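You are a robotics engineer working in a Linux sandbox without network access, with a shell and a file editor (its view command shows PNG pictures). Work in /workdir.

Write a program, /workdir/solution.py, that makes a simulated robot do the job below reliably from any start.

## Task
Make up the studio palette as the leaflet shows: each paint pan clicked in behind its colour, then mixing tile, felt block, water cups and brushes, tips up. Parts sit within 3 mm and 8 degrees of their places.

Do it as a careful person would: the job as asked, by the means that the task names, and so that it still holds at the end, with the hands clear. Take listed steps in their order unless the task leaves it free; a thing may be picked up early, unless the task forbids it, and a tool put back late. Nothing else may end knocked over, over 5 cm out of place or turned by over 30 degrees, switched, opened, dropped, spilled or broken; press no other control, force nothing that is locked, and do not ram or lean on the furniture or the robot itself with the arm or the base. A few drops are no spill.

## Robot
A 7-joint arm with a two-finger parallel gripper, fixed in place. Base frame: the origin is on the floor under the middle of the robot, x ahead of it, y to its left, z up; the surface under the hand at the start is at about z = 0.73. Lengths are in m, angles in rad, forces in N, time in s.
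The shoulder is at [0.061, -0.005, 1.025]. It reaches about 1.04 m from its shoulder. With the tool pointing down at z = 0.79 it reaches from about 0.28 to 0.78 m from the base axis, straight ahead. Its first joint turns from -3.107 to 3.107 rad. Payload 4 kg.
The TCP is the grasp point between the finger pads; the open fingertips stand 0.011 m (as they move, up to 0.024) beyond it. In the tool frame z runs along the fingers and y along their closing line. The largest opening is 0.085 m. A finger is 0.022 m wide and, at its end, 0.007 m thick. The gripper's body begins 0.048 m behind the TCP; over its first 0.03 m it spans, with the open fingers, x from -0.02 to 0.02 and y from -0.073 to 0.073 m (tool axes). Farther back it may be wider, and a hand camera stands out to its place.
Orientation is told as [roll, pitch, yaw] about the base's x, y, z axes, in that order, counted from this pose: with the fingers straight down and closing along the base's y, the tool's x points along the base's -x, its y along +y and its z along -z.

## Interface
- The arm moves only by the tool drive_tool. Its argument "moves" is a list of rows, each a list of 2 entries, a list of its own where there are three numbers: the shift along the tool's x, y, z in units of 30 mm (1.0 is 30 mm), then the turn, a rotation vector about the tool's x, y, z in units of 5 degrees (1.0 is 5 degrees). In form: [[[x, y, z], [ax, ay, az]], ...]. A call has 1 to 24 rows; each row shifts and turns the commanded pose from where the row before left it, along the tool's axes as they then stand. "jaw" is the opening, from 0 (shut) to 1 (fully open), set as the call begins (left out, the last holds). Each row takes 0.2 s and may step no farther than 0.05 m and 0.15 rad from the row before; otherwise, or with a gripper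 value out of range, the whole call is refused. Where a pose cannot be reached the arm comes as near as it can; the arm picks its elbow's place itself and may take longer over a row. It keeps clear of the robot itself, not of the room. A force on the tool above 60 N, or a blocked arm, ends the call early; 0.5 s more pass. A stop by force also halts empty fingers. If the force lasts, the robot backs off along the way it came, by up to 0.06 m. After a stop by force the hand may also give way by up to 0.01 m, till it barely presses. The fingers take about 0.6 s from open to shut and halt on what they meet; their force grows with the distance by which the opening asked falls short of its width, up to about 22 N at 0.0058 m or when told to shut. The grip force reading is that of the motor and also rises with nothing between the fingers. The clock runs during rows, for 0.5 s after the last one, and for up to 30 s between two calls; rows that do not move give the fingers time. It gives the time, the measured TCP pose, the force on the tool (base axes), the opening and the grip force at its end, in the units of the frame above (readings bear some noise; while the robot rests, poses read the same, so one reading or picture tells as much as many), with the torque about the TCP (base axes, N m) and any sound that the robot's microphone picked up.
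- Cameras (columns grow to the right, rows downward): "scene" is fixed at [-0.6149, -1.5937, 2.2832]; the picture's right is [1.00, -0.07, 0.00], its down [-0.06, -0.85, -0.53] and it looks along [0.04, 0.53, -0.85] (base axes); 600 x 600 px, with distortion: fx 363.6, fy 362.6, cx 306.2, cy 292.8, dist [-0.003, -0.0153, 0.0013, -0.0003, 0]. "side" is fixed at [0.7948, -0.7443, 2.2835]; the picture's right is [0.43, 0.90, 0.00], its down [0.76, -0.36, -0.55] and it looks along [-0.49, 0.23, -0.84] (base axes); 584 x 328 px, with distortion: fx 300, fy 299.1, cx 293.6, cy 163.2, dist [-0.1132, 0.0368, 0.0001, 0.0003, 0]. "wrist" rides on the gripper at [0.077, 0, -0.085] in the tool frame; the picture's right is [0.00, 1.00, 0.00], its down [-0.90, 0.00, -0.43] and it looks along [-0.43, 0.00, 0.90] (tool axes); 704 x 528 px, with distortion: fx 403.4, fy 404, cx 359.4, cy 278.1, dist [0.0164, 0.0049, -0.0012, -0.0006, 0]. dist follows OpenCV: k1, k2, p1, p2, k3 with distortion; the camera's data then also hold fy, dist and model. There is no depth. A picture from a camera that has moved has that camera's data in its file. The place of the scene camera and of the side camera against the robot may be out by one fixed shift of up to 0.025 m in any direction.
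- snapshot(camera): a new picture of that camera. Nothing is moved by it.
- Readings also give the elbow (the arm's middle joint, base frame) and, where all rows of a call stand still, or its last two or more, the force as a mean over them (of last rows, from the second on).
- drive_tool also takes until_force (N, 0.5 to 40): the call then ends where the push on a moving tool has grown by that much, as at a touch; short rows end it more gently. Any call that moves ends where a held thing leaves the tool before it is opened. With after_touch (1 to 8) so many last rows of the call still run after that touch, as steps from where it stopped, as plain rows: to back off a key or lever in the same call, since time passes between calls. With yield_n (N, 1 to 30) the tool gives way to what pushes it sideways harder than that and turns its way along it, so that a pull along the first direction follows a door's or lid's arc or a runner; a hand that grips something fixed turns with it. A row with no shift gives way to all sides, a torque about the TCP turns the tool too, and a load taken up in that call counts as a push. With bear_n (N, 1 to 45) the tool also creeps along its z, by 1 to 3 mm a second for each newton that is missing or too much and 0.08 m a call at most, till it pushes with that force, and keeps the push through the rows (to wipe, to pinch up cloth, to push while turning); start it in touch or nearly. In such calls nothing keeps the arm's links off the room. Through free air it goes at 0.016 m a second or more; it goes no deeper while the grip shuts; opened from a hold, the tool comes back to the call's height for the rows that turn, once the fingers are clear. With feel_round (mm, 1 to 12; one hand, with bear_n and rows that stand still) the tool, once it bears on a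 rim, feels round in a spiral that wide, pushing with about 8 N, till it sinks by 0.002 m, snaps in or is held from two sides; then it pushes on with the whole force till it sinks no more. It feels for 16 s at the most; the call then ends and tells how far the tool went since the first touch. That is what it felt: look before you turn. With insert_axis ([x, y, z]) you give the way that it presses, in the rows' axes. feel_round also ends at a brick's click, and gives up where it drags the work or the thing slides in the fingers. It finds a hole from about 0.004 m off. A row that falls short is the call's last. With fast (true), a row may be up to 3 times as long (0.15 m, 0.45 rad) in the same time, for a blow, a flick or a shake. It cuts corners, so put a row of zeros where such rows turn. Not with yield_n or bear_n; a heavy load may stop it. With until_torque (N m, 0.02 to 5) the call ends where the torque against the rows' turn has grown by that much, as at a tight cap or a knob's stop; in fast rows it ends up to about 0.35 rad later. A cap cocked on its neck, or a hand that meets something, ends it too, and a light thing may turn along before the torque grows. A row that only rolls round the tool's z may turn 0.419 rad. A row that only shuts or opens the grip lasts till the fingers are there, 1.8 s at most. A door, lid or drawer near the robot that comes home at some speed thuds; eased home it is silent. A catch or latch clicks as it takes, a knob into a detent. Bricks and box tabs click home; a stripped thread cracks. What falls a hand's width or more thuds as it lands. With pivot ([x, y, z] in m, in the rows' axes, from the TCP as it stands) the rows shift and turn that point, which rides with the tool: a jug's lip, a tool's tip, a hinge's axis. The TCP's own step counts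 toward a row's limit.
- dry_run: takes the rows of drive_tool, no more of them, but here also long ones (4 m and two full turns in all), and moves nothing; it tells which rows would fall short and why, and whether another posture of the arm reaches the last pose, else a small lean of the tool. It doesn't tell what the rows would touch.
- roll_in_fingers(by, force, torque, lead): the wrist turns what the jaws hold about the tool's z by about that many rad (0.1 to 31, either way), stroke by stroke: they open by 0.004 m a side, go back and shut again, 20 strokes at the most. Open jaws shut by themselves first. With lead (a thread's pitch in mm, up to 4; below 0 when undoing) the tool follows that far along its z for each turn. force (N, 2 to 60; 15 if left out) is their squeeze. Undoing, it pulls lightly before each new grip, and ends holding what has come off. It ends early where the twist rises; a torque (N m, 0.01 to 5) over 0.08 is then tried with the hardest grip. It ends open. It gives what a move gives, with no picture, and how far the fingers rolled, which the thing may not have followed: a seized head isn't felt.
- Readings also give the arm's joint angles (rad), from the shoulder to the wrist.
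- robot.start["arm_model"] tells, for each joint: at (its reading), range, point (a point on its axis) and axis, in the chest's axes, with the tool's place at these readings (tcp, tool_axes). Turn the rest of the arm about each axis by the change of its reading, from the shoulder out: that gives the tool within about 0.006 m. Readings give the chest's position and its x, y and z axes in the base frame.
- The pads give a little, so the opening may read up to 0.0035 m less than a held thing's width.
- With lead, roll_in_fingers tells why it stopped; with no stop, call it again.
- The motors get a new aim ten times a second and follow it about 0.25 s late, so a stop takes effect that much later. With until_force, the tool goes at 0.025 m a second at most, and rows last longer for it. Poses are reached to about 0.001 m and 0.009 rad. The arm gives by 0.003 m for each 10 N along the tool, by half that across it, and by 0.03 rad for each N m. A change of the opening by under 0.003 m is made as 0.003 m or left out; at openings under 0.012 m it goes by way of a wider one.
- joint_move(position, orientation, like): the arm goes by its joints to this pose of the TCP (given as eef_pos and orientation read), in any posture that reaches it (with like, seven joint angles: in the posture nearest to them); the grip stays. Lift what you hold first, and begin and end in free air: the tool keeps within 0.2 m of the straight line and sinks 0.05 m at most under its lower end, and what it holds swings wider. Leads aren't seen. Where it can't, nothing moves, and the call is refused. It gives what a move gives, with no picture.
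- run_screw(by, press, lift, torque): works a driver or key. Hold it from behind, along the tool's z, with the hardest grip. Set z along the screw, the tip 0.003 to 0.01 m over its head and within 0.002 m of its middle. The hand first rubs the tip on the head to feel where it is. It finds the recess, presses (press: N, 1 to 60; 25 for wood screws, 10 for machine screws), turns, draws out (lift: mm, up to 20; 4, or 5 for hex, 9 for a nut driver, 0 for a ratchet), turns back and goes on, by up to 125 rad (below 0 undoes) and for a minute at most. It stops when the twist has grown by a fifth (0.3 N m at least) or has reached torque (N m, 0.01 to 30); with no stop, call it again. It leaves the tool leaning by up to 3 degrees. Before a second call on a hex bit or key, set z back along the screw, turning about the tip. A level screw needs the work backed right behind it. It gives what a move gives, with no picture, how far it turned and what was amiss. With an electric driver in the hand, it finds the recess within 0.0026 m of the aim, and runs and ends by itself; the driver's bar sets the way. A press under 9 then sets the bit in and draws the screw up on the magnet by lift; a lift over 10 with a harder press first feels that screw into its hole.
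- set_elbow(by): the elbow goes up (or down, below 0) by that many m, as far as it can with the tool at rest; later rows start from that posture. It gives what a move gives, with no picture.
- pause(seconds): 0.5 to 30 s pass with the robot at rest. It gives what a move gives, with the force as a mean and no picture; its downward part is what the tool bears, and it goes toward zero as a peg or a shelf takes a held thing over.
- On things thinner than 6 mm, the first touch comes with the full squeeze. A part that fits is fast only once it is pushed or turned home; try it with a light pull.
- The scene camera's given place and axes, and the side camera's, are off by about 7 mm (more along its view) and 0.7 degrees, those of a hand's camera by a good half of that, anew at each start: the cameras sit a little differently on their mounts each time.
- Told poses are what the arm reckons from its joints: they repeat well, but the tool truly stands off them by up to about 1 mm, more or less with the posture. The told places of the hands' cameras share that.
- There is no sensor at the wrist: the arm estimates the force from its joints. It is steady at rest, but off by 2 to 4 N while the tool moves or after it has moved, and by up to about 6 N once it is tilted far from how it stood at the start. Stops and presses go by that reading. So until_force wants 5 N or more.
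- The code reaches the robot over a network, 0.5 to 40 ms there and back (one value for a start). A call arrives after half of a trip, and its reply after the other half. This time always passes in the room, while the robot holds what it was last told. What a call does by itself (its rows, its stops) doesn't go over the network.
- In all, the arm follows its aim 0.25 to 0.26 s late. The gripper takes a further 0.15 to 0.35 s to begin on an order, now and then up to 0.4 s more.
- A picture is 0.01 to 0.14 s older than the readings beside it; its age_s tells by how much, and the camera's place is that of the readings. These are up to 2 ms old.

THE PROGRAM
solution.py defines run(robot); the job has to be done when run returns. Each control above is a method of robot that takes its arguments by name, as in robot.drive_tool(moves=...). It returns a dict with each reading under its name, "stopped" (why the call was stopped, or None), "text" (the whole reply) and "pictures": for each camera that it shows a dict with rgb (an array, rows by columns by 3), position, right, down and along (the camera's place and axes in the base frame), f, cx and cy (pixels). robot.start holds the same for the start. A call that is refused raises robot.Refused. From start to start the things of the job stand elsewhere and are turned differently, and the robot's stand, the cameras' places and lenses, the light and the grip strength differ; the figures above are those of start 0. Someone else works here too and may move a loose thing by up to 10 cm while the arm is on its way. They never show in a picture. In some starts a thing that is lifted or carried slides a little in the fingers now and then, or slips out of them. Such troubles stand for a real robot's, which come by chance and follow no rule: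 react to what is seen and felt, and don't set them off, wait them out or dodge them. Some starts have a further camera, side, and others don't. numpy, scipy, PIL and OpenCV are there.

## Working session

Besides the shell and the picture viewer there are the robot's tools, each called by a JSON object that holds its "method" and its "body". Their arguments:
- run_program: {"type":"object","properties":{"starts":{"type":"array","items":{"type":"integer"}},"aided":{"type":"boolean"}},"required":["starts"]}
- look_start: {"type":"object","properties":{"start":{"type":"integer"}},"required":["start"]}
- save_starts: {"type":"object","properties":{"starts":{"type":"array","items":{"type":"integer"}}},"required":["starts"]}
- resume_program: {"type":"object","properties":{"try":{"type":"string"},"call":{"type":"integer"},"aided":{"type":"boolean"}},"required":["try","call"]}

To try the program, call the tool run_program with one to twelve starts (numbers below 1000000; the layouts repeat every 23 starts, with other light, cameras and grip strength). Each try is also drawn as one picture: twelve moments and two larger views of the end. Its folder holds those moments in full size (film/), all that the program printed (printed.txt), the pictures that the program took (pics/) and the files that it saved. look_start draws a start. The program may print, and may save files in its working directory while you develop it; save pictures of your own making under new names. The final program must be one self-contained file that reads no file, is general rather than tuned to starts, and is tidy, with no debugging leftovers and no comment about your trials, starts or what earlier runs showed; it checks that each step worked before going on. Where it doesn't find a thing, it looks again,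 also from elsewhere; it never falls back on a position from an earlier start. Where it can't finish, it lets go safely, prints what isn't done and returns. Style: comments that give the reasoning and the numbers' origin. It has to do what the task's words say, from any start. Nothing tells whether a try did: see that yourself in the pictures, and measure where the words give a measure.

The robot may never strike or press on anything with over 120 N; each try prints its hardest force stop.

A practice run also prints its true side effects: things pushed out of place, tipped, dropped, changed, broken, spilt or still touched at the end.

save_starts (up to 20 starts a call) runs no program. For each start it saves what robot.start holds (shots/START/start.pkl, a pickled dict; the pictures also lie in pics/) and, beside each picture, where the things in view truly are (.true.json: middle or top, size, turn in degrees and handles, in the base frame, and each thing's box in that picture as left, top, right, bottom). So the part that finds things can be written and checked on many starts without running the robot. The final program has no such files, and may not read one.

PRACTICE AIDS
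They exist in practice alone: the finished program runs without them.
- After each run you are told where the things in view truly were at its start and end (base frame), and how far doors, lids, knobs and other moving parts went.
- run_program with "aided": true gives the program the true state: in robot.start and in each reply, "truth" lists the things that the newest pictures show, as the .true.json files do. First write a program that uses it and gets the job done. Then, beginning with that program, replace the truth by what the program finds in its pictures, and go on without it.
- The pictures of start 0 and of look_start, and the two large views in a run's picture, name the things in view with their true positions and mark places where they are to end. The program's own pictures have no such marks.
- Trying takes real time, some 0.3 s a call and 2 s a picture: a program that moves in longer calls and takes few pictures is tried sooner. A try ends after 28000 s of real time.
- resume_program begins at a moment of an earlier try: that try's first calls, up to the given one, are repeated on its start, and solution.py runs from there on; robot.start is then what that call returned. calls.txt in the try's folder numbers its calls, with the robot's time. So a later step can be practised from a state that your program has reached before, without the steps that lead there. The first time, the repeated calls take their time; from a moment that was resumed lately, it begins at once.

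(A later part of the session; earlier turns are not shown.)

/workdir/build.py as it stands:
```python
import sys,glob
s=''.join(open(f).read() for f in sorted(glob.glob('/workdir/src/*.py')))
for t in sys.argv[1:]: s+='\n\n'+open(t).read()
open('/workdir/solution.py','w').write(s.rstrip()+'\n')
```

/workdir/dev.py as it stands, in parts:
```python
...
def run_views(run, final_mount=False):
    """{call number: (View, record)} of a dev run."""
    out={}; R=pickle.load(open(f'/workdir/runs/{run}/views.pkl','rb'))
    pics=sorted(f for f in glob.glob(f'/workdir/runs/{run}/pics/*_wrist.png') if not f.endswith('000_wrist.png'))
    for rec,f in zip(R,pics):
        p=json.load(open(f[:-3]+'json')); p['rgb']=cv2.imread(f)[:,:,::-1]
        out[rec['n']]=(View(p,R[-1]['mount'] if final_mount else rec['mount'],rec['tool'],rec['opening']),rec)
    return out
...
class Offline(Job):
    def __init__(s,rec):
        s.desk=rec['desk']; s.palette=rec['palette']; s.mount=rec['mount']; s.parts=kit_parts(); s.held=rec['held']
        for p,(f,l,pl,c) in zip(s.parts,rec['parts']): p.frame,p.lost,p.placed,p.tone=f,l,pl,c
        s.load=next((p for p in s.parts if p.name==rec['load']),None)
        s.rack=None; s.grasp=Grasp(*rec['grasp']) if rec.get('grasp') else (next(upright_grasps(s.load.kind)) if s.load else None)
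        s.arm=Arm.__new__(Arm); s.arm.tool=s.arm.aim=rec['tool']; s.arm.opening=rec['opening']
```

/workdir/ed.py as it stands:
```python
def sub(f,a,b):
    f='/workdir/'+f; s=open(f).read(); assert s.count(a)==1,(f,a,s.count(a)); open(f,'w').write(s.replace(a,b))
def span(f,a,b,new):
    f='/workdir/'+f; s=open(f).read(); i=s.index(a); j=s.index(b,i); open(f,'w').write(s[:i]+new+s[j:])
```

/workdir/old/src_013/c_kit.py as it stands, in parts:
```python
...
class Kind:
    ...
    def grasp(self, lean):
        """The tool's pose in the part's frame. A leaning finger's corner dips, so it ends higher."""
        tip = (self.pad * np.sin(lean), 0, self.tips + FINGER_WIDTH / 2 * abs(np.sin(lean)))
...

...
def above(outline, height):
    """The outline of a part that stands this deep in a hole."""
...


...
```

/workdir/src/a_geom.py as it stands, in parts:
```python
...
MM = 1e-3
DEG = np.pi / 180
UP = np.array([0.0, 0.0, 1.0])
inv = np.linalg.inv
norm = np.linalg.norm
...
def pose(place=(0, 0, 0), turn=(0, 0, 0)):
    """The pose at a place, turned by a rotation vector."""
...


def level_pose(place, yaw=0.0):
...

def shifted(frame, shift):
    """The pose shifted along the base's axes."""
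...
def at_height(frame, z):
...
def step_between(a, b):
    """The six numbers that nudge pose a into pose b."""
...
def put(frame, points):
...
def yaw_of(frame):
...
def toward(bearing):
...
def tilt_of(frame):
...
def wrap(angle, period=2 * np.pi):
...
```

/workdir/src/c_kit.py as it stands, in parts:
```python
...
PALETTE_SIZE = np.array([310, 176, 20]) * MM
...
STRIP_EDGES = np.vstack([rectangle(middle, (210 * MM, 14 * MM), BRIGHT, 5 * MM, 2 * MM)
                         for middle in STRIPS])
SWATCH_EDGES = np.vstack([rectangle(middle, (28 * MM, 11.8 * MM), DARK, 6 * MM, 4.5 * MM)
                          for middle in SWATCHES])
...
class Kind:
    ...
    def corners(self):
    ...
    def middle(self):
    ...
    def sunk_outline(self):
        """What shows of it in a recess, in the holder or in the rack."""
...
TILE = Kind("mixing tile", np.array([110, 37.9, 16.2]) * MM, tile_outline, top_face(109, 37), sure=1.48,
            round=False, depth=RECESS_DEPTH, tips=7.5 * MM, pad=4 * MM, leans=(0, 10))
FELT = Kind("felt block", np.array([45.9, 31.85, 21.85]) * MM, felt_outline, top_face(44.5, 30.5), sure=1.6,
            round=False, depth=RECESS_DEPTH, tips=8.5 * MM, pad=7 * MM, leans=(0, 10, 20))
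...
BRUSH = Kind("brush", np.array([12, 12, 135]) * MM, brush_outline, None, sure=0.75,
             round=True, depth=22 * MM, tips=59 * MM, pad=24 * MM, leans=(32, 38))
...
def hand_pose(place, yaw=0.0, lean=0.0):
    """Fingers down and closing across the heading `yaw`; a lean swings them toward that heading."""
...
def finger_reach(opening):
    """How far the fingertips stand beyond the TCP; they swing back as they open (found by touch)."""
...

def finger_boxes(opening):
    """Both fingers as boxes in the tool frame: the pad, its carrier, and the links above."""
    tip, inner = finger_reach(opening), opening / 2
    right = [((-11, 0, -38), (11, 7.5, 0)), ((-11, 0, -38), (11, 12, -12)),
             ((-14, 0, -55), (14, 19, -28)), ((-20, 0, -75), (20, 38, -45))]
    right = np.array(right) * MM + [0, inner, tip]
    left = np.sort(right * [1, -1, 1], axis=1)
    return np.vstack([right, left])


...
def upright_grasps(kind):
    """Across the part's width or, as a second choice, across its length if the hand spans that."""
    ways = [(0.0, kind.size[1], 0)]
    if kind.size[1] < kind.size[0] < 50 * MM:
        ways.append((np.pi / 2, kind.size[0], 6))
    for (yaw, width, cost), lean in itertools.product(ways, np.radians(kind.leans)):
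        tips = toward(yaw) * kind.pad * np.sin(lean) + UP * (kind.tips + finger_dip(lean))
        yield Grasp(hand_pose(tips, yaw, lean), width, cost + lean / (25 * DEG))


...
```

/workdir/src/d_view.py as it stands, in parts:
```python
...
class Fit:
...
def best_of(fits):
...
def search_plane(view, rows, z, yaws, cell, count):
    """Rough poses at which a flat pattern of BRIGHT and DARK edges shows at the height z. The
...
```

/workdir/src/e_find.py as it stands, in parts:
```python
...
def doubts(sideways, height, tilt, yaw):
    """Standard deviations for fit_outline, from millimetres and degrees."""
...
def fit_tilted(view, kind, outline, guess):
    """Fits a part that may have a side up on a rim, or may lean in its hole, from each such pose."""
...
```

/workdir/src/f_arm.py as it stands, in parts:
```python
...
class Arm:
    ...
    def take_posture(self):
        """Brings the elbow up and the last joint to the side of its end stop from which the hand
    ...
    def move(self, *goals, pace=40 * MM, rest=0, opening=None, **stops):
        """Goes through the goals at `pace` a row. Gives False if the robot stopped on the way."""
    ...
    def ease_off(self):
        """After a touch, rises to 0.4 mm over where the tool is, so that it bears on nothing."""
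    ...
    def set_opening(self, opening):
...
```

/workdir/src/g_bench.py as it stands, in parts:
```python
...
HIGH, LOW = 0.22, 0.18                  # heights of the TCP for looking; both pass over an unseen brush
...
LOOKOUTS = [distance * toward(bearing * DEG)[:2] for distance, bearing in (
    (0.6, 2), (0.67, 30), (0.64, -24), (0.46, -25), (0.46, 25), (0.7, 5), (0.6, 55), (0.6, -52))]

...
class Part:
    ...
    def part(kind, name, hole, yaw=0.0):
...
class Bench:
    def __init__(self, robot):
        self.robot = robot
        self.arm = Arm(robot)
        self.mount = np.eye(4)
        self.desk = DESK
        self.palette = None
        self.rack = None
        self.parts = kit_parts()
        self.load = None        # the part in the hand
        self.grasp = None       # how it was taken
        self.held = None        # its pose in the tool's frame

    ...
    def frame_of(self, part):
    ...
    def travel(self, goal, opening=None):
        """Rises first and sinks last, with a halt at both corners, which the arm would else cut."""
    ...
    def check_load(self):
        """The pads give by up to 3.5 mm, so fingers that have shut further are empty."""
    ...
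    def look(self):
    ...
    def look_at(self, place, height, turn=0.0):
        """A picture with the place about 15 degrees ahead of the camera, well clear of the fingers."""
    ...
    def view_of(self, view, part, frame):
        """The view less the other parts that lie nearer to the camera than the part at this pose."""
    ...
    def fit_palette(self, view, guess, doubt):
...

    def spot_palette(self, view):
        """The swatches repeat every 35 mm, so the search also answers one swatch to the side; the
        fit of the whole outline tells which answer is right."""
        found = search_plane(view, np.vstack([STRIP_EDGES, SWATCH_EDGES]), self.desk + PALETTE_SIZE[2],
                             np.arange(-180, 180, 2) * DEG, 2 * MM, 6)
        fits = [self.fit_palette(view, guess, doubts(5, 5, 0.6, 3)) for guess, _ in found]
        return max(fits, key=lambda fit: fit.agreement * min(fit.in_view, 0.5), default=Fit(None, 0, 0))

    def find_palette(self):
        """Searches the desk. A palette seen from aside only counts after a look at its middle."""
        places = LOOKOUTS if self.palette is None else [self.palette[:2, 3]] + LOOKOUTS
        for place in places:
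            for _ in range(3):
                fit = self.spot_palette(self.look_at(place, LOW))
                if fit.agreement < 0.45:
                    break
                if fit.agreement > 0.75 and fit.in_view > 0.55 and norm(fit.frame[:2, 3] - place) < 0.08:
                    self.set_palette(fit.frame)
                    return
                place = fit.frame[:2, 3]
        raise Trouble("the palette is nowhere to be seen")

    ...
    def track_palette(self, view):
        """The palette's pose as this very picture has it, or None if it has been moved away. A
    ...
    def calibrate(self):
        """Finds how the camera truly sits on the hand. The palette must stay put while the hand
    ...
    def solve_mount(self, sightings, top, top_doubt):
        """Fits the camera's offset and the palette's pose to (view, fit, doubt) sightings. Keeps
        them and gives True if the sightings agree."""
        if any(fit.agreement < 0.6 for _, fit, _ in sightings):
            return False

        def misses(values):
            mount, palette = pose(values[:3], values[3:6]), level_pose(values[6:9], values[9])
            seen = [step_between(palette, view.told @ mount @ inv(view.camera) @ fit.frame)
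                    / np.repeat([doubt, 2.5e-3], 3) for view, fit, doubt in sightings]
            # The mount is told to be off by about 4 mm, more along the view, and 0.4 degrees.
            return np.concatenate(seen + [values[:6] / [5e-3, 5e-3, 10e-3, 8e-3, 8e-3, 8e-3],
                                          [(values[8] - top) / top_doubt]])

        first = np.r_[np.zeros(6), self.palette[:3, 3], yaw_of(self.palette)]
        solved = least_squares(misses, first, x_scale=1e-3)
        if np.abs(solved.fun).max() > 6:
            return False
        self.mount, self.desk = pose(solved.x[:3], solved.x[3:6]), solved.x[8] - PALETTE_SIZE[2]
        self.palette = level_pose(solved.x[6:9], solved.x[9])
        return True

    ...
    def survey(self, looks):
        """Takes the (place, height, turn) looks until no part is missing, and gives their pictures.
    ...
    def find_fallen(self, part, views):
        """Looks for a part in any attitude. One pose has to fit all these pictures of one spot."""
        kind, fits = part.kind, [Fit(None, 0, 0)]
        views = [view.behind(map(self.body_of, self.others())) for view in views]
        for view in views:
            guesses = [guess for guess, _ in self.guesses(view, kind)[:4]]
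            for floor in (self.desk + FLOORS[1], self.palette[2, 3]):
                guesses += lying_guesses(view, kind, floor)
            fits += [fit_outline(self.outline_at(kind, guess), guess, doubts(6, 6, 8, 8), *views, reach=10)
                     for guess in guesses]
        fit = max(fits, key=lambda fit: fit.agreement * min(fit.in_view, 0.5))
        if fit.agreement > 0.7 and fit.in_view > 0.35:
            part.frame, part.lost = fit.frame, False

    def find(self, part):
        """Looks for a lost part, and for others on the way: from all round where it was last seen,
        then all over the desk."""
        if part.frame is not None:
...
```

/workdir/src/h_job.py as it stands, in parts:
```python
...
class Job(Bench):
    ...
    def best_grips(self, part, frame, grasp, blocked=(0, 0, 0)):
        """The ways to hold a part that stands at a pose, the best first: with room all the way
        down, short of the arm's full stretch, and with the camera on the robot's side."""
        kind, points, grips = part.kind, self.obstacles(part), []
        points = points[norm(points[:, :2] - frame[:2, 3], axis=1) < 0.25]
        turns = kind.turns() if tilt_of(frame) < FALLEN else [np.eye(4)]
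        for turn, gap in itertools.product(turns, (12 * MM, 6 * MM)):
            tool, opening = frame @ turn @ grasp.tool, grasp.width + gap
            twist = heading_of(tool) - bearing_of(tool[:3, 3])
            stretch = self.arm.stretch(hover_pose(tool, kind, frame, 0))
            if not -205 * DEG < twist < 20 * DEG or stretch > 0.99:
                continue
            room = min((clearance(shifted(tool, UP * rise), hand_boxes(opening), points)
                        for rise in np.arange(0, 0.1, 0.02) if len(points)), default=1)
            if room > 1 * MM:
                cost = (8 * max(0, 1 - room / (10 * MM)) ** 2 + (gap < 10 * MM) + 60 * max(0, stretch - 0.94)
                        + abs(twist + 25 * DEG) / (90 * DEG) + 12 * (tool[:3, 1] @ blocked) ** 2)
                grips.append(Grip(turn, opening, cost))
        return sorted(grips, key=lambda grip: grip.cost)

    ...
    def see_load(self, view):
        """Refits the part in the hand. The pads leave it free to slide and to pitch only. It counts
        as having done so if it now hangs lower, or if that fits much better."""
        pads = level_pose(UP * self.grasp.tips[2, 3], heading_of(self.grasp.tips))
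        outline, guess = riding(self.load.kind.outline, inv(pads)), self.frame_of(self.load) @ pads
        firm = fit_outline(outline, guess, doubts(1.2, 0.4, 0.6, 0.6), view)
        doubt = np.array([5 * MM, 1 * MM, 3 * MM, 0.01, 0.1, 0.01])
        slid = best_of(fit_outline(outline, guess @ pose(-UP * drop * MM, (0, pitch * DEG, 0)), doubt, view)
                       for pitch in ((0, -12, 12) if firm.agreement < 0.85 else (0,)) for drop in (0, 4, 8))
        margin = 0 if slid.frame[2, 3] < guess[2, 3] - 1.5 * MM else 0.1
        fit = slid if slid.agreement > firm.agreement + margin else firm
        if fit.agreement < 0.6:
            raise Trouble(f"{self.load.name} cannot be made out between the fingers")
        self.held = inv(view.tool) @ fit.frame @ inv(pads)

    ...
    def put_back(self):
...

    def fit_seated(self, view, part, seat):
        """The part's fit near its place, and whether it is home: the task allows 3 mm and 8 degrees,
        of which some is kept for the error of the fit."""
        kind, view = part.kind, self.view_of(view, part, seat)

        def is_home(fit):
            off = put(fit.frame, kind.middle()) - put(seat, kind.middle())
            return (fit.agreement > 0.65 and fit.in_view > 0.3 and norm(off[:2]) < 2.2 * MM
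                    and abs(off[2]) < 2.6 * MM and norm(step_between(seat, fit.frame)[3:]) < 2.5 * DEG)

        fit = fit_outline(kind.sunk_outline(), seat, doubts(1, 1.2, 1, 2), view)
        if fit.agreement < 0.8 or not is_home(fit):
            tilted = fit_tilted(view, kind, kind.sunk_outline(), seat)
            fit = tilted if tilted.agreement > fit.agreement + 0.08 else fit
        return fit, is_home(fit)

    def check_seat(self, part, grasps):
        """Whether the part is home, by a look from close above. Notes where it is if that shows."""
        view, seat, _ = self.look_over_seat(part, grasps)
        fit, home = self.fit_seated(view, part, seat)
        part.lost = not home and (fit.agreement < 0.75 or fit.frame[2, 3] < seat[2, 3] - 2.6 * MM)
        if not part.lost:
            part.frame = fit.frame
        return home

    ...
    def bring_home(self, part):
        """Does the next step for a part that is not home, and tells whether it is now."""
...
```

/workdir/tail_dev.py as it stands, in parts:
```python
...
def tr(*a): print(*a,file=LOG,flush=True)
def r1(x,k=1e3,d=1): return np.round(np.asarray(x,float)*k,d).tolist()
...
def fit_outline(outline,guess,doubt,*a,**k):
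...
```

View /workdir/v/a.png

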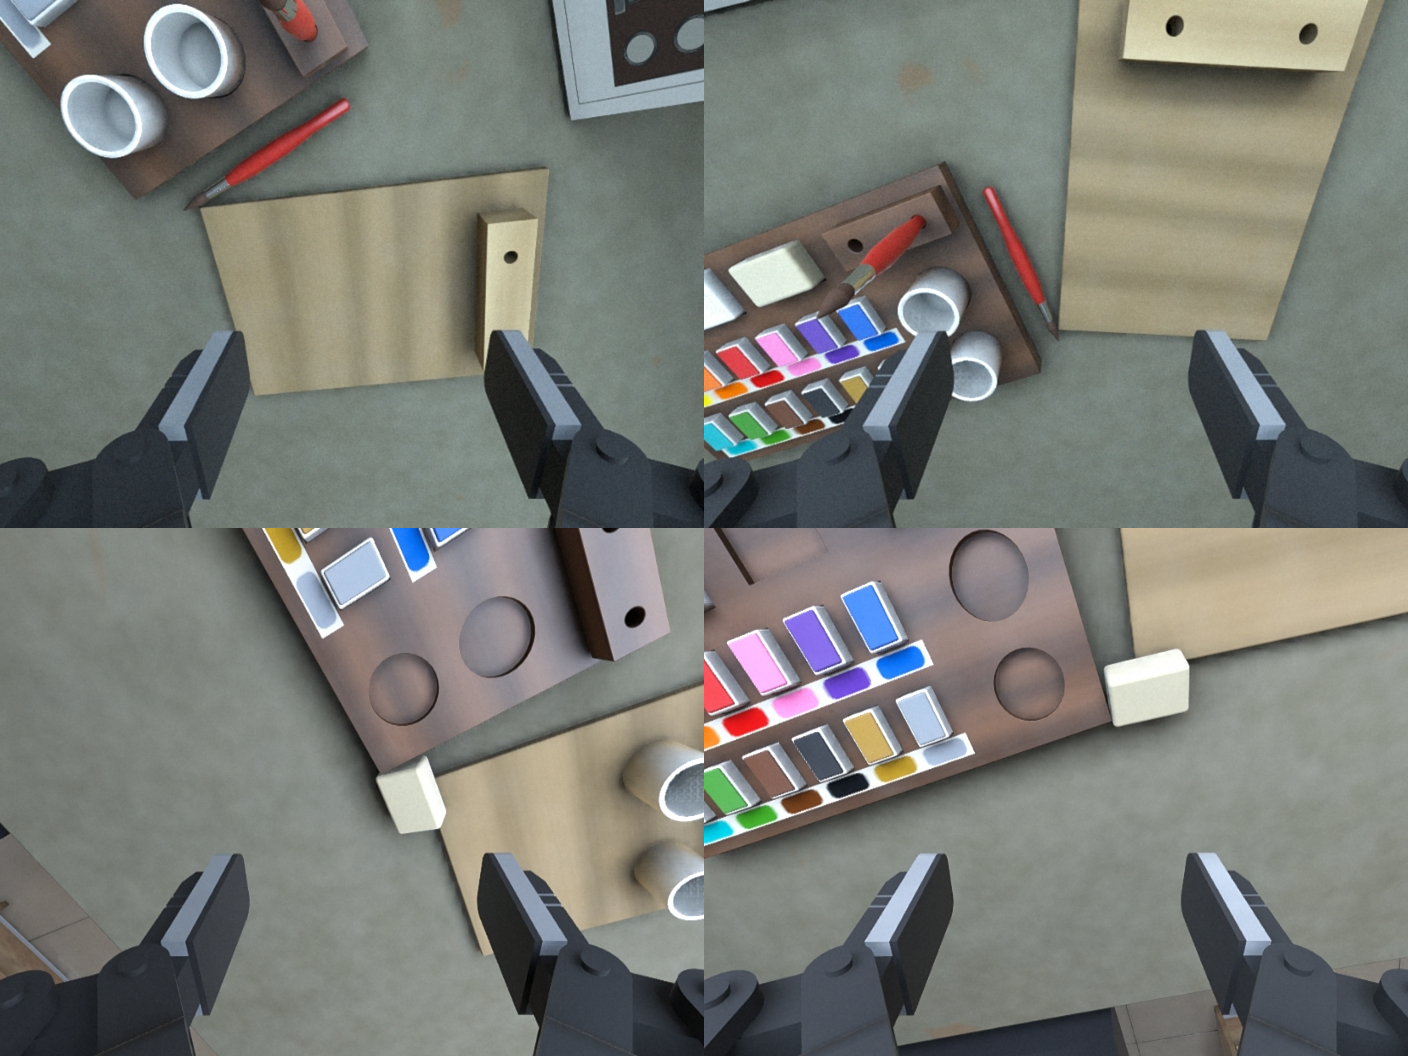

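```bash
cd /workdir; cat > e1.py <<'EOF'
from ed import *
span('src/g_bench.py','    def spot_palette','    def find_palette','''    def spot_palette(self, view):
        """The swatches repeat every 35 mm, so the search also answers one swatch to the side; the
        fit of the whole outline tells which answer is right. A search bears 6 mm of wrong height."""
        pattern, yaws = np.vstack([STRIP_EDGES, SWATCH_EDGES]), np.arange(-180, 180, 2) * DEG
        tops = self.desk + PALETTE_SIZE[2] + np.arange(-self.depth_error, self.depth_error + MM, 12 * MM)
        fits = [self.fit_palette(view, guess, doubts(5, 5, 0.6, 3))
                for top in tops for guess, _ in search_plane(view, pattern, top, yaws, 2 * MM, 6)]
        return max(fits, key=lambda fit: fit.agreement * min(fit.in_view, 0.5), default=Fit(None, 0, 0))

''')
sub('src/g_bench.py','''        self.mount = np.eye(4)
''','''        self.mount = np.eye(4)
        self.depth_error = 24 * MM  # by how much the camera may sit off along its view
''')
sub('src/g_bench.py','''        self.palette = level_pose(solved.x[6:9], solved.x[9])
''','''        self.palette, self.depth_error = level_pose(solved.x[6:9], solved.x[9]), 0.0
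''')
span('src/h_job.py','    def fit_seated','    def check_seat','''    def fit_seated(self, view, part, seat):
        """The part's fit near its place, and whether it is home. It is if no corner of its foot is
        up on the rim, and if neither a shift nor a lean puts it near the 3 mm that the task allows."""
        kind, view = part.kind, self.view_of(view, part, seat)

        def is_home(fit):
            there = inv(seat) @ fit.frame
            foot = put(there, kind.corners()[::2])[:, 2] / kind.depth
            return (fit.agreement > 0.65 and fit.in_view > (0.25 if kind is BRUSH else 0.5)
                    and -0.3 < foot.mean() and foot.max() < 0.7 and abs(yaw_of(there)) < 8 * DEG
                    and norm(there[:2, 3]) < 3 * MM and tilt_of(there) * kind.middle()[2] < 1.8 * MM)

        fit = fit_outline(kind.sunk_outline(), seat, doubts(1, 1.2, 1, 2), view)
        if fit.agreement < 0.8 or not is_home(fit):
            tilted = fit_tilted(view, kind, kind.sunk_outline(), seat)
            fit = tilted if tilted.agreement > fit.agreement + 0.08 else fit
        return fit, is_home(fit)

''')
span('src/h_job.py','        slid = best_of(','        margin =','''        drops = np.arange(0, self.load.kind.size[2] - self.grasp.tips[2, 3], 4 * MM)
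        pitches, drops = ((0, -12, 12), drops[:6]) if firm.agreement < 0.85 else ((0,), drops[:3])
        slid = best_of(fit_outline(outline, guess @ pose(-UP * drop, (0, pitch * DEG, 0)), doubt, view)
                       for pitch, drop in itertools.product(pitches, drops))
''')
sub('src/g_bench.py','''            part.frame, part.lost = fit.frame, False
''','''            part.frame, part.lost = fit.frame, False
            # A plain block fits as well upside down, which so short a fall is unlikely to leave it.
            if kind in (TILE, FELT) and fit.frame[2, 2] < 0:
                part.frame = fit.frame @ pose(UP * kind.size[2], (np.pi, 0, 0))
''')
EOF
python e1.py; sed -i 's/s.rack=None; s.grasp/s.depth_error=0.0; s.rack=rec.get("rack"); s.grasp/' dev.py; cat > t21.py <<'EOF'
from dev import *
import time
V=run_views('015_start22')
for n,(v,rec) in V.items():
    j=Offline(rec); j.depth_error=0.024; t=time.time(); f=j.spot_palette(v)
    print(n,None if f.frame is None else (f.frame[:3,3].round(4),round(yaw_of(f.frame)/DEG,1)),round(f.agreement,2),round(f.in_view,2),round(time.time()-t,1))
V=run_views('015_start20'); v,rec=V[326]; j=Offline(rec); h=j.held; j.see_load(v); print(step_between(h,j.held).round(4))
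EOF
timeout 500 python t21.py
```

```text
4 (array([0.5486, 0.0605, 0.7314]), np.float64(-84.6)) 0.98 0.58 10.0
6 (array([0.6535, 0.3367, 0.7762]), np.float64(0.0)) 0.21 0.83 10.7
8 (array([ 0.6305, -0.1805,  0.7264]), np.float64(91.6)) 0.13 0.76 9.1
10 None 0 0 9.5
12 (array([0.5496, 0.0633, 0.7316]), np.float64(-84.6)) 0.88 0.79 8.5
14 (array([0.5493, 0.0613, 0.7314]), np.float64(-84.6)) 0.97 0.98 8.7
16 (array([0.5496, 0.0622, 0.7316]), np.float64(-84.6)) 0.91 0.84 11.5
18 (array([0.8499, 0.0496, 0.7341]), np.float64(-90.0)) 0.22 0.83 10.5
20 (array([0.5037, 0.5879, 0.7824]), np.float64(-89.8)) 0.25 0.6 13.0
22 None 0 0 10.7
[ 0.0012  0.001  -0.0156  0.0296 -0.0201 -0.0009]
```

```bash
cd /workdir; sed -i 's/(0.6, 2), (0.67, 30)/(0.57, 2), (0.67, 30)/' src/g_bench.py; cat > exp_finger.py <<'EOF'
def work(s):
    arm=s.arm; arm.take_posture(); s.calibrate()
    op=24*MM
    for tag,edge,way,top,ds in (('edge',np.array([0,-88,0])*MM,-np.pi/2,0,(6,7,8,9,10,11,12,14)),('holder',np.array([150.5,63,0])*MM,0,22*MM,(13,15,17,19,22,25))):
        for d in ds:
            s.track_palette(s.look_at(s.palette[:2,3],LOW)) if d==ds[0] else None
            tips=put(s.palette,edge+toward(way)*(d*MM+op/2)+UP*top)
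            heading=wrap(yaw_of(s.palette)+way+np.pi/2+np.pi/4,np.pi)-np.pi/4
            heading=heading-np.pi if heading>0.3 else heading
            T=hand_pose(tips+UP*finger_reach(op),heading)
            if d==ds[0]: s.travel(shifted(T,UP*30*MM),op)
            arm.move(shifted(T,UP*4*MM),pace=10*MM,rest=1)
            arm.move(shifted(T,-UP*(top+24*MM)),pace=2*MM,until_force=5)
            tip=put(inv(s.palette),put(arm.tool,(0,0,finger_reach(arm.opening))))
            print(tag,d,'true d',r1((tip-edge)@toward(way)-arm.opening/2),'tip below edge',r1(top-tip[2]),arm.stopped and arm.stopped[:20])
            arm.move(at_height(arm.aim,T[2,3]+6*MM),pace=10*MM,rest=1)
Job.work=work
EOF
python build.py tail_dev.py exp_finger.py
```

```text
(no output)
```

{"method": "run_program", "body": {"starts": [22], "aided": true}}

```text
start 22: the program ran to its end; ended at 176 s after 68 calls; force stops 0; side effects: none; picture: runs/016_start22/film.png
truly, at the start (base frame, m): studio palette middle [0.543, 0.064, 0.751], turned -85.0 degrees; water cup middle [0.639, -0.163, 0.757], turned 175.0 degrees; mop brush middle [0.693, -0.175, 0.805], turned -81.0 degrees; water cup middle [0.642, -0.259, 0.757], turned -81.0 degrees; mop brush middle [0.704, -0.244, 0.805], turned -81.0 degrees; mixing tile middle [0.576, -0.229, 0.746], turned -81.0 degrees; felt blotting block middle [0.518, -0.238, 0.749], turned -81.0 degrees; yellow paint pan middle [0.644, 0.36, 0.742], turned -90.0 degrees; orange paint pan middle [0.528, 0.304, 0.742], turned -90.0 degrees; red paint pan middle [0.702, 0.416, 0.742], turned -90.0 degrees; pink paint pan middle [0.586, 0.36, 0.742], turned -90.0 degrees; purple paint pan middle [0.702, 0.304, 0.742], turned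 -90.0 degrees; blue paint pan middle [0.528, 0.416, 0.742], turned -90.0 degrees; teal paint pan middle [0.586, 0.304, 0.742], turned -90.0 degrees; green paint pan middle [0.702, 0.36, 0.742], turned -90.0 degrees; brown paint pan middle [0.528, 0.36, 0.742], turned -90.0 degrees
truly, at the end (base frame, m): studio palette middle [0.543, 0.064, 0.751], turned -85.0 degrees; water cup middle [0.64, -0.163, 0.757], turned 175.0 degrees; mop brush middle [0.693, -0.175, 0.805], turned -81.0 degrees; water cup middle [0.642, -0.259, 0.757], turned -81.0 degrees; mop brush middle [0.704, -0.244, 0.805], turned -81.0 degrees; mixing tile middle [0.576, -0.229, 0.746], turned -81.0 degrees; felt blotting block middle [0.518, -0.238, 0.749], turned -81.0 degrees; yellow paint pan middle [0.644, 0.36, 0.742], turned -90.0 degrees; orange paint pan middle [0.528, 0.304, 0.742], turned -90.0 degrees; red paint pan middle [0.702, 0.416, 0.742], turned -90.0 degrees; pink paint pan middle [0.586, 0.36, 0.742], turned -90.0 degrees; purple paint pan middle [0.702, 0.304, 0.742], turned -90.0 degrees; blue paint pan middle [0.528, 0.416, 0.742], turned -90.0 degrees; teal paint pan middle [0.586, 0.304, 0.742], turned -90.0 degrees; green paint pan middle [0.702, 0.36, 0.742], turned -90.0 degrees; brown paint pan middle [0.528, 0.36, 0.742], turned -90.0 degrees
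edge 6 true d 6.1 tip below edge 1.9 stopped in row 5: th
edge 7 true d 6.8 tip below edge 6.2 stopped in row 7: th
edge 8 true d 7.5 tip below edge 6.1 stopped in row 8: th
edge 9 true d 9.0 tip below edge 6.3 stopped in row 7: th
edge 10 true d 9.6 tip below edge 6.5 stopped in row 8: th
edge 11 true d 11.0 tip below edge 6.7 stopped in row 8: th
edge 12 true d 12.9 tip below edge 10.3 stopped in row 9: th
edge 14 true d 13.6 tip below edge 20.5 stopped in row 15: t
holder 13 true d 13.8 tip below edge 28.7 stopped in row 19: t
holder 15 true d 15.5 tip below edge 29.0 stopped in row 21: t
holder 17 true d 17.3 tip below edge 40.4 stopped in row 24: t
holder 19 true d 19.0 tip below edge 39.5 stopped in row 24: t
holder 22 true d 21.9 tip below edge 38.0 stopped in row 23: t
holder 25 true d 25.2 tip below edge 35.1 stopped in row 22: t
Not done: paint pan 1, paint pan 2, paint pan 3, paint pan 4, paint pan 5, paint pan 6, paint pan 7, paint pan 8, paint pan 9, paint pan 10, paint pan 11, paint pan 12, mixing tile, felt block, water cup 1, water cup 2, brush 1, brush 2
```

```bash
cd /workdir; cat > e1.py <<'EOF'
from ed import *
span('src/c_kit.py','def finger_boxes','    right = np.array(right)','''def finger_boxes(opening):
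    """Both fingers as boxes in the tool frame: the pad, its carrier, and the links above. Their
    steps were found by lowering a finger past an edge."""
    tip, inner = finger_reach(opening), opening / 2
    right = [((-11, 0, -38), (11, 7, 0)), ((-11, 0, -38), (11, 12.5, -6.5)),
             ((-14, 0, -55), (14, 18, -28)), ((-20, 0, -75), (20, 38, -45))]
''')
sub('src/c_kit.py','ways.append((np.pi / 2, kind.size[0], 6))','ways.append((np.pi / 2, kind.size[0], 9))')
sub('src/h_job.py','(12 * MM, 6 * MM)','(12 * MM, 4 * MM)')
sub('src/h_job.py','if room > 1 * MM:','if room > 0.3 * MM:')
EOF
python e1.py; cat > exp_brush.py <<'EOF'
def tilt_true(s,part):
    F=s.palette@part.seat
    T=[t for t in s.robot.truth if 'brush' in t['name'] and norm(np.array(t['centre'][:2])-F[:2,3])<0.015]
    return T[0].get('tilt') if T else None
def let_go(s,opening):
    arm=s.arm; V=J['V']; part=s.load
    s.look(); t0=tilt_true(s,part)
    if V!=2: arm.ease_off()
    s.check_load()
    part.frame,s.load=s.frame_of(part),None
    if V==1: arm.set_opening(13.6*MM)
    arm.set_opening(opening)
    s.look(); J['t']=(t0,tilt_true(s,part))
def work(s):
    arm=s.arm; arm.take_posture(); s.calibrate()
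    s.parts=s.parts[-2:]; s.survey((p,HIGH,0) for p in LOOKOUTS[2:4])
    Job.let_go=let_go; out={}
    for i in range(20):
        part=s.parts[0 if i==0 else 1]; J['V']=i%3; part.placed=False; tr('=====',part.name,'real')
        try:
            if part.lost: s.find(part)
            ok=s.bring_home(part); part.placed=ok
            out.setdefault(i%3,[]).append('%s/%s/%s'%(*J['t'],tilt_true(s,part)))
        except Trouble as e: print(e); s.put_back()
    for k in out: print('V',k,*out[k])
Job.work=work
EOF
python build.py tail_dev.py exp_brush.py
```

```text
(no output)
```

{"method": "run_program", "body": {"starts": [5,16,17,18,21,22], "aided": true}}

```text
start 5: the program ran to its end; ended at 646 s after 431 calls; force stops 0; side effects: none; picture: runs/017_start5/film.png
truly, at the start (base frame, m): studio palette middle [0.565, 0.057, 0.751], turned -86.0 degrees; water cup middle [0.652, -0.168, 0.757], turned -123.0 degrees; mop brush middle [0.703, -0.17, 0.805], turned -90.0 degrees; water cup middle [0.64, -0.245, 0.757], turned -90.0 degrees; mop brush middle [0.703, -0.24, 0.805], turned -90.0 degrees; mixing tile middle [0.579, -0.205, 0.746], turned -90.0 degrees; felt blotting block middle [0.52, -0.205, 0.749], turned -90.0 degrees; yellow paint pan middle [0.644, 0.36, 0.742], turned -90.0 degrees; orange paint pan middle [0.528, 0.304, 0.742], turned -90.0 degrees; red paint pan middle [0.702, 0.416, 0.742], turned -90.0 degrees; pink paint pan middle [0.586, 0.36, 0.742], turned -90.0 degrees; purple paint pan middle [0.702, 0.304, 0.742], turned -90.0 degrees; blue paint pan middle [0.528, 0.416, 0.742], turned -90.0 degrees; teal paint pan middle [0.586, 0.304, 0.742], turned -90.0 degrees; green paint pan middle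 [0.702, 0.36, 0.742], turned -90.0 degrees; brown paint pan middle [0.528, 0.36, 0.742], turned -90.0 degrees
truly, at the end (base frame, m): studio palette middle [0.566, 0.057, 0.751], turned -86.0 degrees; water cup middle [0.652, -0.168, 0.757], turned -123.0 degrees; mop brush middle [0.637, -0.073, 0.817], turned -86.0 degrees; water cup middle [0.64, -0.245, 0.757], turned -90.0 degrees; mop brush middle [0.634, -0.028, 0.817], turned -97.0 degrees; mixing tile middle [0.579, -0.205, 0.746], turned -90.0 degrees; felt blotting block middle [0.52, -0.205, 0.749], turned -90.0 degrees; yellow paint pan middle [0.644, 0.36, 0.742], turned -90.0 degrees; orange paint pan middle [0.528, 0.304, 0.742], turned -90.0 degrees; red paint pan middle [0.702, 0.416, 0.742], turned -90.0 degrees; pink paint pan middle [0.586, 0.36, 0.742], turned -90.0 degrees; purple paint pan middle [0.702, 0.304, 0.742], turned -90.0 degrees; blue paint pan middle [0.528, 0.416, 0.742], turned -90.0 degrees; teal paint pan middle [0.586, 0.304, 0.742], turned -90.0 degrees; green paint pan middle [0.702, 0.36, 0.742], turned -90.0 degrees; brown paint pan middle [0.528, 0.36, 0.742], turned -90.0 degrees
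V 0 1/0/0 3/3/3 3/3/3 4/0/0 4/6/6 3/5/5 1/0/0
V 1 1/0/0 5/5/5 4/4/4 2/0/0 3/4/4 2/0/0 1/0/0
V 2 1/1/0 5/5/5 4/5/5 1/4/4 3/4/4 2/0/0
The palette is made up.

start 16: the program ran to its end; ended at 661 s after 432 calls; force stops 0; side effects: none; picture: runs/017_start16/film.png
truly, at the start (base frame, m): studio palette middle [0.618, -0.039, 0.751], turned -82.0 degrees; water cup middle [0.69, -0.265, 0.757], turned -90.0 degrees; mop brush middle [0.753, -0.27, 0.805], turned -90.0 degrees; water cup middle [0.69, -0.345, 0.757], turned -90.0 degrees; mop brush middle [0.753, -0.34, 0.805], turned -90.0 degrees; mixing tile middle [0.629, -0.305, 0.746], turned -90.0 degrees; felt blotting block middle [0.55, -0.299, 0.749], turned 24.0 degrees; yellow paint pan middle [0.694, 0.26, 0.742], turned -90.0 degrees; orange paint pan middle [0.578, 0.204, 0.742], turned -90.0 degrees; red paint pan middle [0.752, 0.316, 0.742], turned -90.0 degrees; pink paint pan middle [0.636, 0.26, 0.742], turned -90.0 degrees; purple paint pan middle [0.752, 0.204, 0.742], turned -90.0 degrees; blue paint pan middle [0.578, 0.316, 0.742], turned -90.0 degrees; teal paint pan middle [0.636, 0.204, 0.742], turned -90.0 degrees; green paint pan middle [0.752, 0.26, 0.742], turned -90.0 degrees; brown paint pan middle [0.578, 0.26, 0.742], turned -90.0 degrees
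truly, at the end (base frame, m): studio palette middle [0.619, -0.038, 0.751], turned -82.0 degrees; water cup middle [0.69, -0.264, 0.757], turned -90.0 degrees; mop brush middle [0.696, -0.121, 0.818], turned -176.0 degrees; water cup middle [0.69, -0.344, 0.757], turned -90.0 degrees; mop brush middle [0.7, -0.164, 0.817], turned -85.0 degrees; mixing tile middle [0.629, -0.304, 0.746], turned -90.0 degrees; felt blotting block middle [0.55, -0.299, 0.749], turned 25.0 degrees; yellow paint pan middle [0.694, 0.26, 0.742], turned -90.0 degrees; orange paint pan middle [0.578, 0.204, 0.742], turned -90.0 degrees; red paint pan middle [0.752, 0.316, 0.742], turned -90.0 degrees; pink paint pan middle [0.636, 0.26, 0.742], turned -90.0 degrees; purple paint pan middle [0.752, 0.204, 0.742], turned -90.0 degrees; blue paint pan middle [0.578, 0.316, 0.742], turned -90.0 degrees; teal paint pan middle [0.636, 0.204, 0.742], turned -90.0 degrees; green paint pan middle [0.752, 0.26, 0.742], turned -90.0 degrees; black paint pan middle [0.694, 0.204, 0.742], turned -90.0 degrees
V 0 0/0/0 3/3/3 1/0/0 1/1/0 2/0/0 1/1/0 3/3/3
V 1 1/0/0 5/5/5 2/2/2 1/0/0 2/1/0 1/0/0 3/3/3
V 2 1/0/0 3/0/0 4/4/4 2/1/0 3/0/0 1/0/0
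Not done: brush 2

start 17: the program ran to its end; ended at 544 s after 394 calls; force stops 0; side effects: none; picture: runs/017_start17/film.png
truly, at the start (base frame, m): studio palette middle [0.539, 0.072, 0.751], turned -85.0 degrees; water cup middle [0.622, -0.171, 0.757], turned -85.0 degrees; mop brush middle [0.685, -0.171, 0.805], turned -85.0 degrees; water cup middle [0.629, -0.251, 0.757], turned -85.0 degrees; mop brush middle [0.691, -0.24, 0.805], turned -85.0 degrees; mixing tile middle [0.565, -0.216, 0.746], turned -85.0 degrees; felt blotting block middle [0.506, -0.221, 0.749], turned -85.0 degrees; yellow paint pan middle [0.644, 0.36, 0.742], turned -90.0 degrees; orange paint pan middle [0.528, 0.304, 0.742], turned -90.0 degrees; red paint pan middle [0.702, 0.416, 0.742], turned -90.0 degrees; pink paint pan middle [0.586, 0.36, 0.742], turned -90.0 degrees; purple paint pan middle [0.702, 0.304, 0.742], turned -90.0 degrees; teal paint pan middle [0.586, 0.304, 0.742], turned -90.0 degrees; green paint pan middle [0.702, 0.36, 0.742], turned -90.0 degrees; brown paint pan middle [0.528, 0.36, 0.742], turned -90.0 degrees; black paint pan middle [0.644, 0.304, 0.742], turned -90.0 degrees
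truly, at the end (base frame, m): studio palette middle [0.539, 0.072, 0.751], turned -85.0 degrees; water cup middle [0.622, -0.171, 0.757], turned -85.0 degrees; mop brush middle [0.614, -0.057, 0.817], turned -80.0 degrees; water cup middle [0.629, -0.251, 0.757], turned -85.0 degrees; mop brush middle [0.609, -0.012, 0.817], turned 110.0 degrees; mixing tile middle [0.565, -0.216, 0.746], turned -85.0 degrees; felt blotting block middle [0.506, -0.221, 0.749], turned -85.0 degrees; purple paint pan middle [0.702, 0.304, 0.742], turned -90.0 degrees; green paint pan middle [0.702, 0.36, 0.742], turned -90.0 degrees; black paint pan middle [0.644, 0.304, 0.742], turned -90.0 degrees; brush stand middle [0.601, -0.213, 0.747], turned -85.0 degrees; palette leaflet middle [0.864, 0.1, 0.863], turned -90.0 degrees; pan tray middle [0.615, 0.36, 0.734], turned -90.0 degrees
V 0 0/0/0 1/0/0 0/3/3 1/4/4 4/4/4 3/5/5 1/0/0
V 1 1/0/0 1/0/0 2/0/0 3/4/4 4/4/4 2/0/0 1/0/0
V 2 1/0/0 1/0/0 0/0/0 3/4/4 3/4/4 1/1/0
The palette is made up.

start 18: the program ran to its end; ended at 543 s after 384 calls; force stops 0; side effects: none; picture: runs/017_start18/film.png
truly, at the start (base frame, m): studio palette middle [0.542, 0.07, 0.751], turned -103.0 degrees; water cup middle [0.64, -0.165, 0.757], turned -90.0 degrees; mop brush middle [0.703, -0.17, 0.805], turned -90.0 degrees; water cup middle [0.64, -0.245, 0.757], turned -90.0 degrees; mop brush middle [0.703, -0.24, 0.805], turned -90.0 degrees; mixing tile middle [0.579, -0.205, 0.746], turned -90.0 degrees; felt blotting block middle [0.513, -0.185, 0.749], turned -171.0 degrees; yellow paint pan middle [0.644, 0.36, 0.742], turned -90.0 degrees; orange paint pan middle [0.528, 0.304, 0.742], turned -90.0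 degrees; red paint pan middle [0.702, 0.416, 0.742], turned -90.0 degrees; pink paint pan middle [0.586, 0.36, 0.742], turned -90.0 degrees; purple paint pan middle [0.702, 0.304, 0.742], turned -90.0 degrees; blue paint pan middle [0.528, 0.416, 0.742], turned -90.0 degrees; teal paint pan middle [0.586, 0.304, 0.742], turned -90.0 degrees; green paint pan middle [0.702, 0.36, 0.742], turned -90.0 degrees; brown paint pan middle [0.528, 0.36, 0.742], turned -90.0 degrees
truly, at the end (base frame, m): studio palette middle [0.542, 0.07, 0.751], turned -103.0 degrees; water cup middle [0.64, -0.165, 0.757], turned -90.0 degrees; mop brush middle [0.571, -0.076, 0.817], turned -83.0 degrees; water cup middle [0.64, -0.245, 0.757], turned -90.0 degrees; mop brush middle [0.582, -0.031, 0.817], turned -70.0 degrees; mixing tile middle [0.579, -0.205, 0.746], turned -90.0 degrees; felt blotting block middle [0.513, -0.185, 0.749], turned -171.0 degrees; yellow paint pan middle [0.644, 0.36, 0.742], turned -90.0 degrees; orange paint pan middle [0.528, 0.304, 0.742], turned -90.0 degrees; red paint pan middle [0.702, 0.416, 0.742], turned -90.0 degrees; pink paint pan middle [0.586, 0.36, 0.742], turned -90.0 degrees; purple paint pan middle [0.702, 0.304, 0.742], turned -90.0 degrees; blue paint pan middle [0.528, 0.416, 0.742], turned -90.0 degrees; teal paint pan middle [0.586, 0.304, 0.742], turned -90.0 degrees; green paint pan middle [0.702, 0.36, 0.742], turned -90.0 degrees; brown paint pan middle [0.528, 0.36, 0.742], turned -90.0 degrees
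V 0 1/0/0 1/1/0 3/3/3 2/0/0 0/0/0 2/1/0 1/1/0
V 1 1/3/3 1/0/0 2/0/0 1/0/0 1/0/0 0/0/0 0/0/0
V 2 1/2/0 1/3/3 2/0/0 0/0/0 1/0/0 1/1/0
The palette is made up.

start 21: the program ran to its end; ended at 665 s after 416 calls; force stops 0; side effects: none; picture: runs/017_start21/film.png
truly, at the start (base frame, m): studio palette middle [0.544, 0.072, 0.751], turned -103.0 degrees; water cup middle [0.64, -0.165, 0.757], turned -90.0 degrees; mop brush middle [0.703, -0.17, 0.805], turned -90.0 degrees; water cup middle [0.64, -0.245, 0.757], turned -90.0 degrees; mop brush middle [0.703, -0.24, 0.805], turned -90.0 degrees; mixing tile middle [0.579, -0.205, 0.746], turned -90.0 degrees; felt blotting block middle [0.52, -0.205, 0.749], turned -90.0 degrees; yellow paint pan middle [0.644, 0.36, 0.742], turned -90.0 degrees; orange paint pan middle [0.528, 0.304, 0.742], turned -90.0 degrees; red paint pan middle [0.702, 0.416, 0.742], turned -90.0 degrees; pink paint pan middle [0.586, 0.36, 0.742], turned -90.0 degrees; purple paint pan middle [0.702, 0.304, 0.742], turned -90.0 degrees; blue paint pan middle [0.528, 0.416, 0.742], turned -90.0 degrees; teal paint pan middle [0.586, 0.304, 0.742], turned -90.0 degrees; green paint pan middle [0.702, 0.36, 0.742], turned -90.0 degrees; brown paint pan middle [0.528, 0.36, 0.742], turned -90.0 degrees
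truly, at the end (base frame, m): studio palette middle [0.544, 0.072, 0.751], turned -103.0 degrees; water cup middle [0.64, -0.165, 0.757], turned -90.0 degrees; mop brush middle [0.574, -0.075, 0.817], turned -84.0 degrees; water cup middle [0.64, -0.245, 0.757], turned -90.0 degrees; mop brush middle [0.588, -0.033, 0.817], turned 152.0 degrees; mixing tile middle [0.579, -0.205, 0.746], turned -90.0 degrees; felt blotting block middle [0.52, -0.205, 0.749], turned -90.0 degrees; orange paint pan middle [0.528, 0.304, 0.742], turned -90.0 degrees; purple paint pan middle [0.702, 0.304, 0.742], turned -90.0 degrees; blue paint pan middle [0.528, 0.416, 0.742], turned -90.0 degrees; teal paint pan middle [0.586, 0.304, 0.742], turned -90.0 degrees; green paint pan middle [0.702, 0.36, 0.742], turned -90.0 degrees; brown paint pan middle [0.528, 0.36, 0.742], turned -90.0 degrees; black paint pan middle [0.644, 0.304, 0.742], turned -90.0 degrees; gold paint pan middle [0.586, 0.416, 0.742], turned -90.0 degrees; brush stand middle [0.615, -0.205, 0.747], turned -90.0 degrees
V 0 1/1/0 6/0/0 1/1/0 2/0/0 4/5/5 3/3/3 4/4/4
V 1 2/0/0 1/0/0 3/0/0 2/0/0 7/3/3 6/5/5 5/5/5
V 2 4/5/5 2/1/0 1/2/2 0/3/3 4/4/4 4/4/4
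Not done: brush 2

start 22: the program ran to its end; ended at 501 s after 376 calls; force stops 0; side effects: none; picture: runs/017_start22/film.png
truly, at the start (base frame, m): studio palette middle [0.543, 0.064, 0.751], turned -85.0 degrees; water cup middle [0.639, -0.163, 0.757], turned 175.0 degrees; mop brush middle [0.693, -0.175, 0.805], turned -81.0 degrees; water cup middle [0.642, -0.259, 0.757], turned -81.0 degrees; mop brush middle [0.704, -0.244, 0.805], turned -81.0 degrees; mixing tile middle [0.576, -0.229, 0.746], turned -81.0 degrees; felt blotting block middle [0.518, -0.238, 0.749], turned -81.0 degrees; yellow paint pan middle [0.644, 0.36, 0.742], turned -90.0 degrees; orange paint pan middle [0.528, 0.304, 0.742], turned -90.0 degrees; red paint pan middle [0.702, 0.416, 0.742], turned -90.0 degrees; pink paint pan middle [0.586, 0.36, 0.742], turned -90.0 degrees; purple paint pan middle [0.702, 0.304, 0.742], turned -90.0 degrees; blue paint pan middle [0.528, 0.416, 0.742], turned -90.0 degrees; teal paint pan middle [0.586, 0.304, 0.742], turned -90.0 degrees; green paint pan middle [0.702, 0.36, 0.742], turned -90.0 degrees; brown paint pan middle [0.528, 0.36, 0.742], turned -90.0 degrees
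truly, at the end (base frame, m): studio palette middle [0.543, 0.064, 0.751], turned -85.0 degrees; water cup middle [0.639, -0.163, 0.757], turned 175.0 degrees; mop brush middle [0.621, -0.065, 0.818], turned -75.0 degrees; water cup middle [0.642, -0.259, 0.757], turned -81.0 degrees; mop brush middle [0.614, -0.02, 0.817], turned 175.0 degrees; mixing tile middle [0.576, -0.229, 0.746], turned -81.0 degrees; felt blotting block middle [0.518, -0.238, 0.749], turned -81.0 degrees; yellow paint pan middle [0.644, 0.36, 0.742], turned -90.0 degrees; orange paint pan middle [0.528, 0.304, 0.742], turned -90.0 degrees; red paint pan middle [0.702, 0.416, 0.742], turned -90.0 degrees; pink paint pan middle [0.586, 0.36, 0.742], turned -90.0 degrees; purple paint pan middle [0.702, 0.304, 0.742], turned -90.0 degrees; blue paint pan middle [0.528, 0.416, 0.742], turned -90.0 degrees; teal paint pan middle [0.586, 0.304, 0.742], turned -90.0 degrees; green paint pan middle [0.702, 0.36, 0.742], turned -90.0 degrees; brown paint pan middle [0.528, 0.36, 0.742], turned -90.0 degrees
V 0 0/3/3 0/0/0 0/0/0 0/0/0 0/0/0 0/0/0 0/0/0
V 1 0/0/0 0/0/0 1/0/0 0/0/0 0/0/0 0/0/0 0/0/0
V 2 0/0/0 0/0/0 0/0/0 0/0/0 0/0/0 0/0/0
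Not done: brush 1
```

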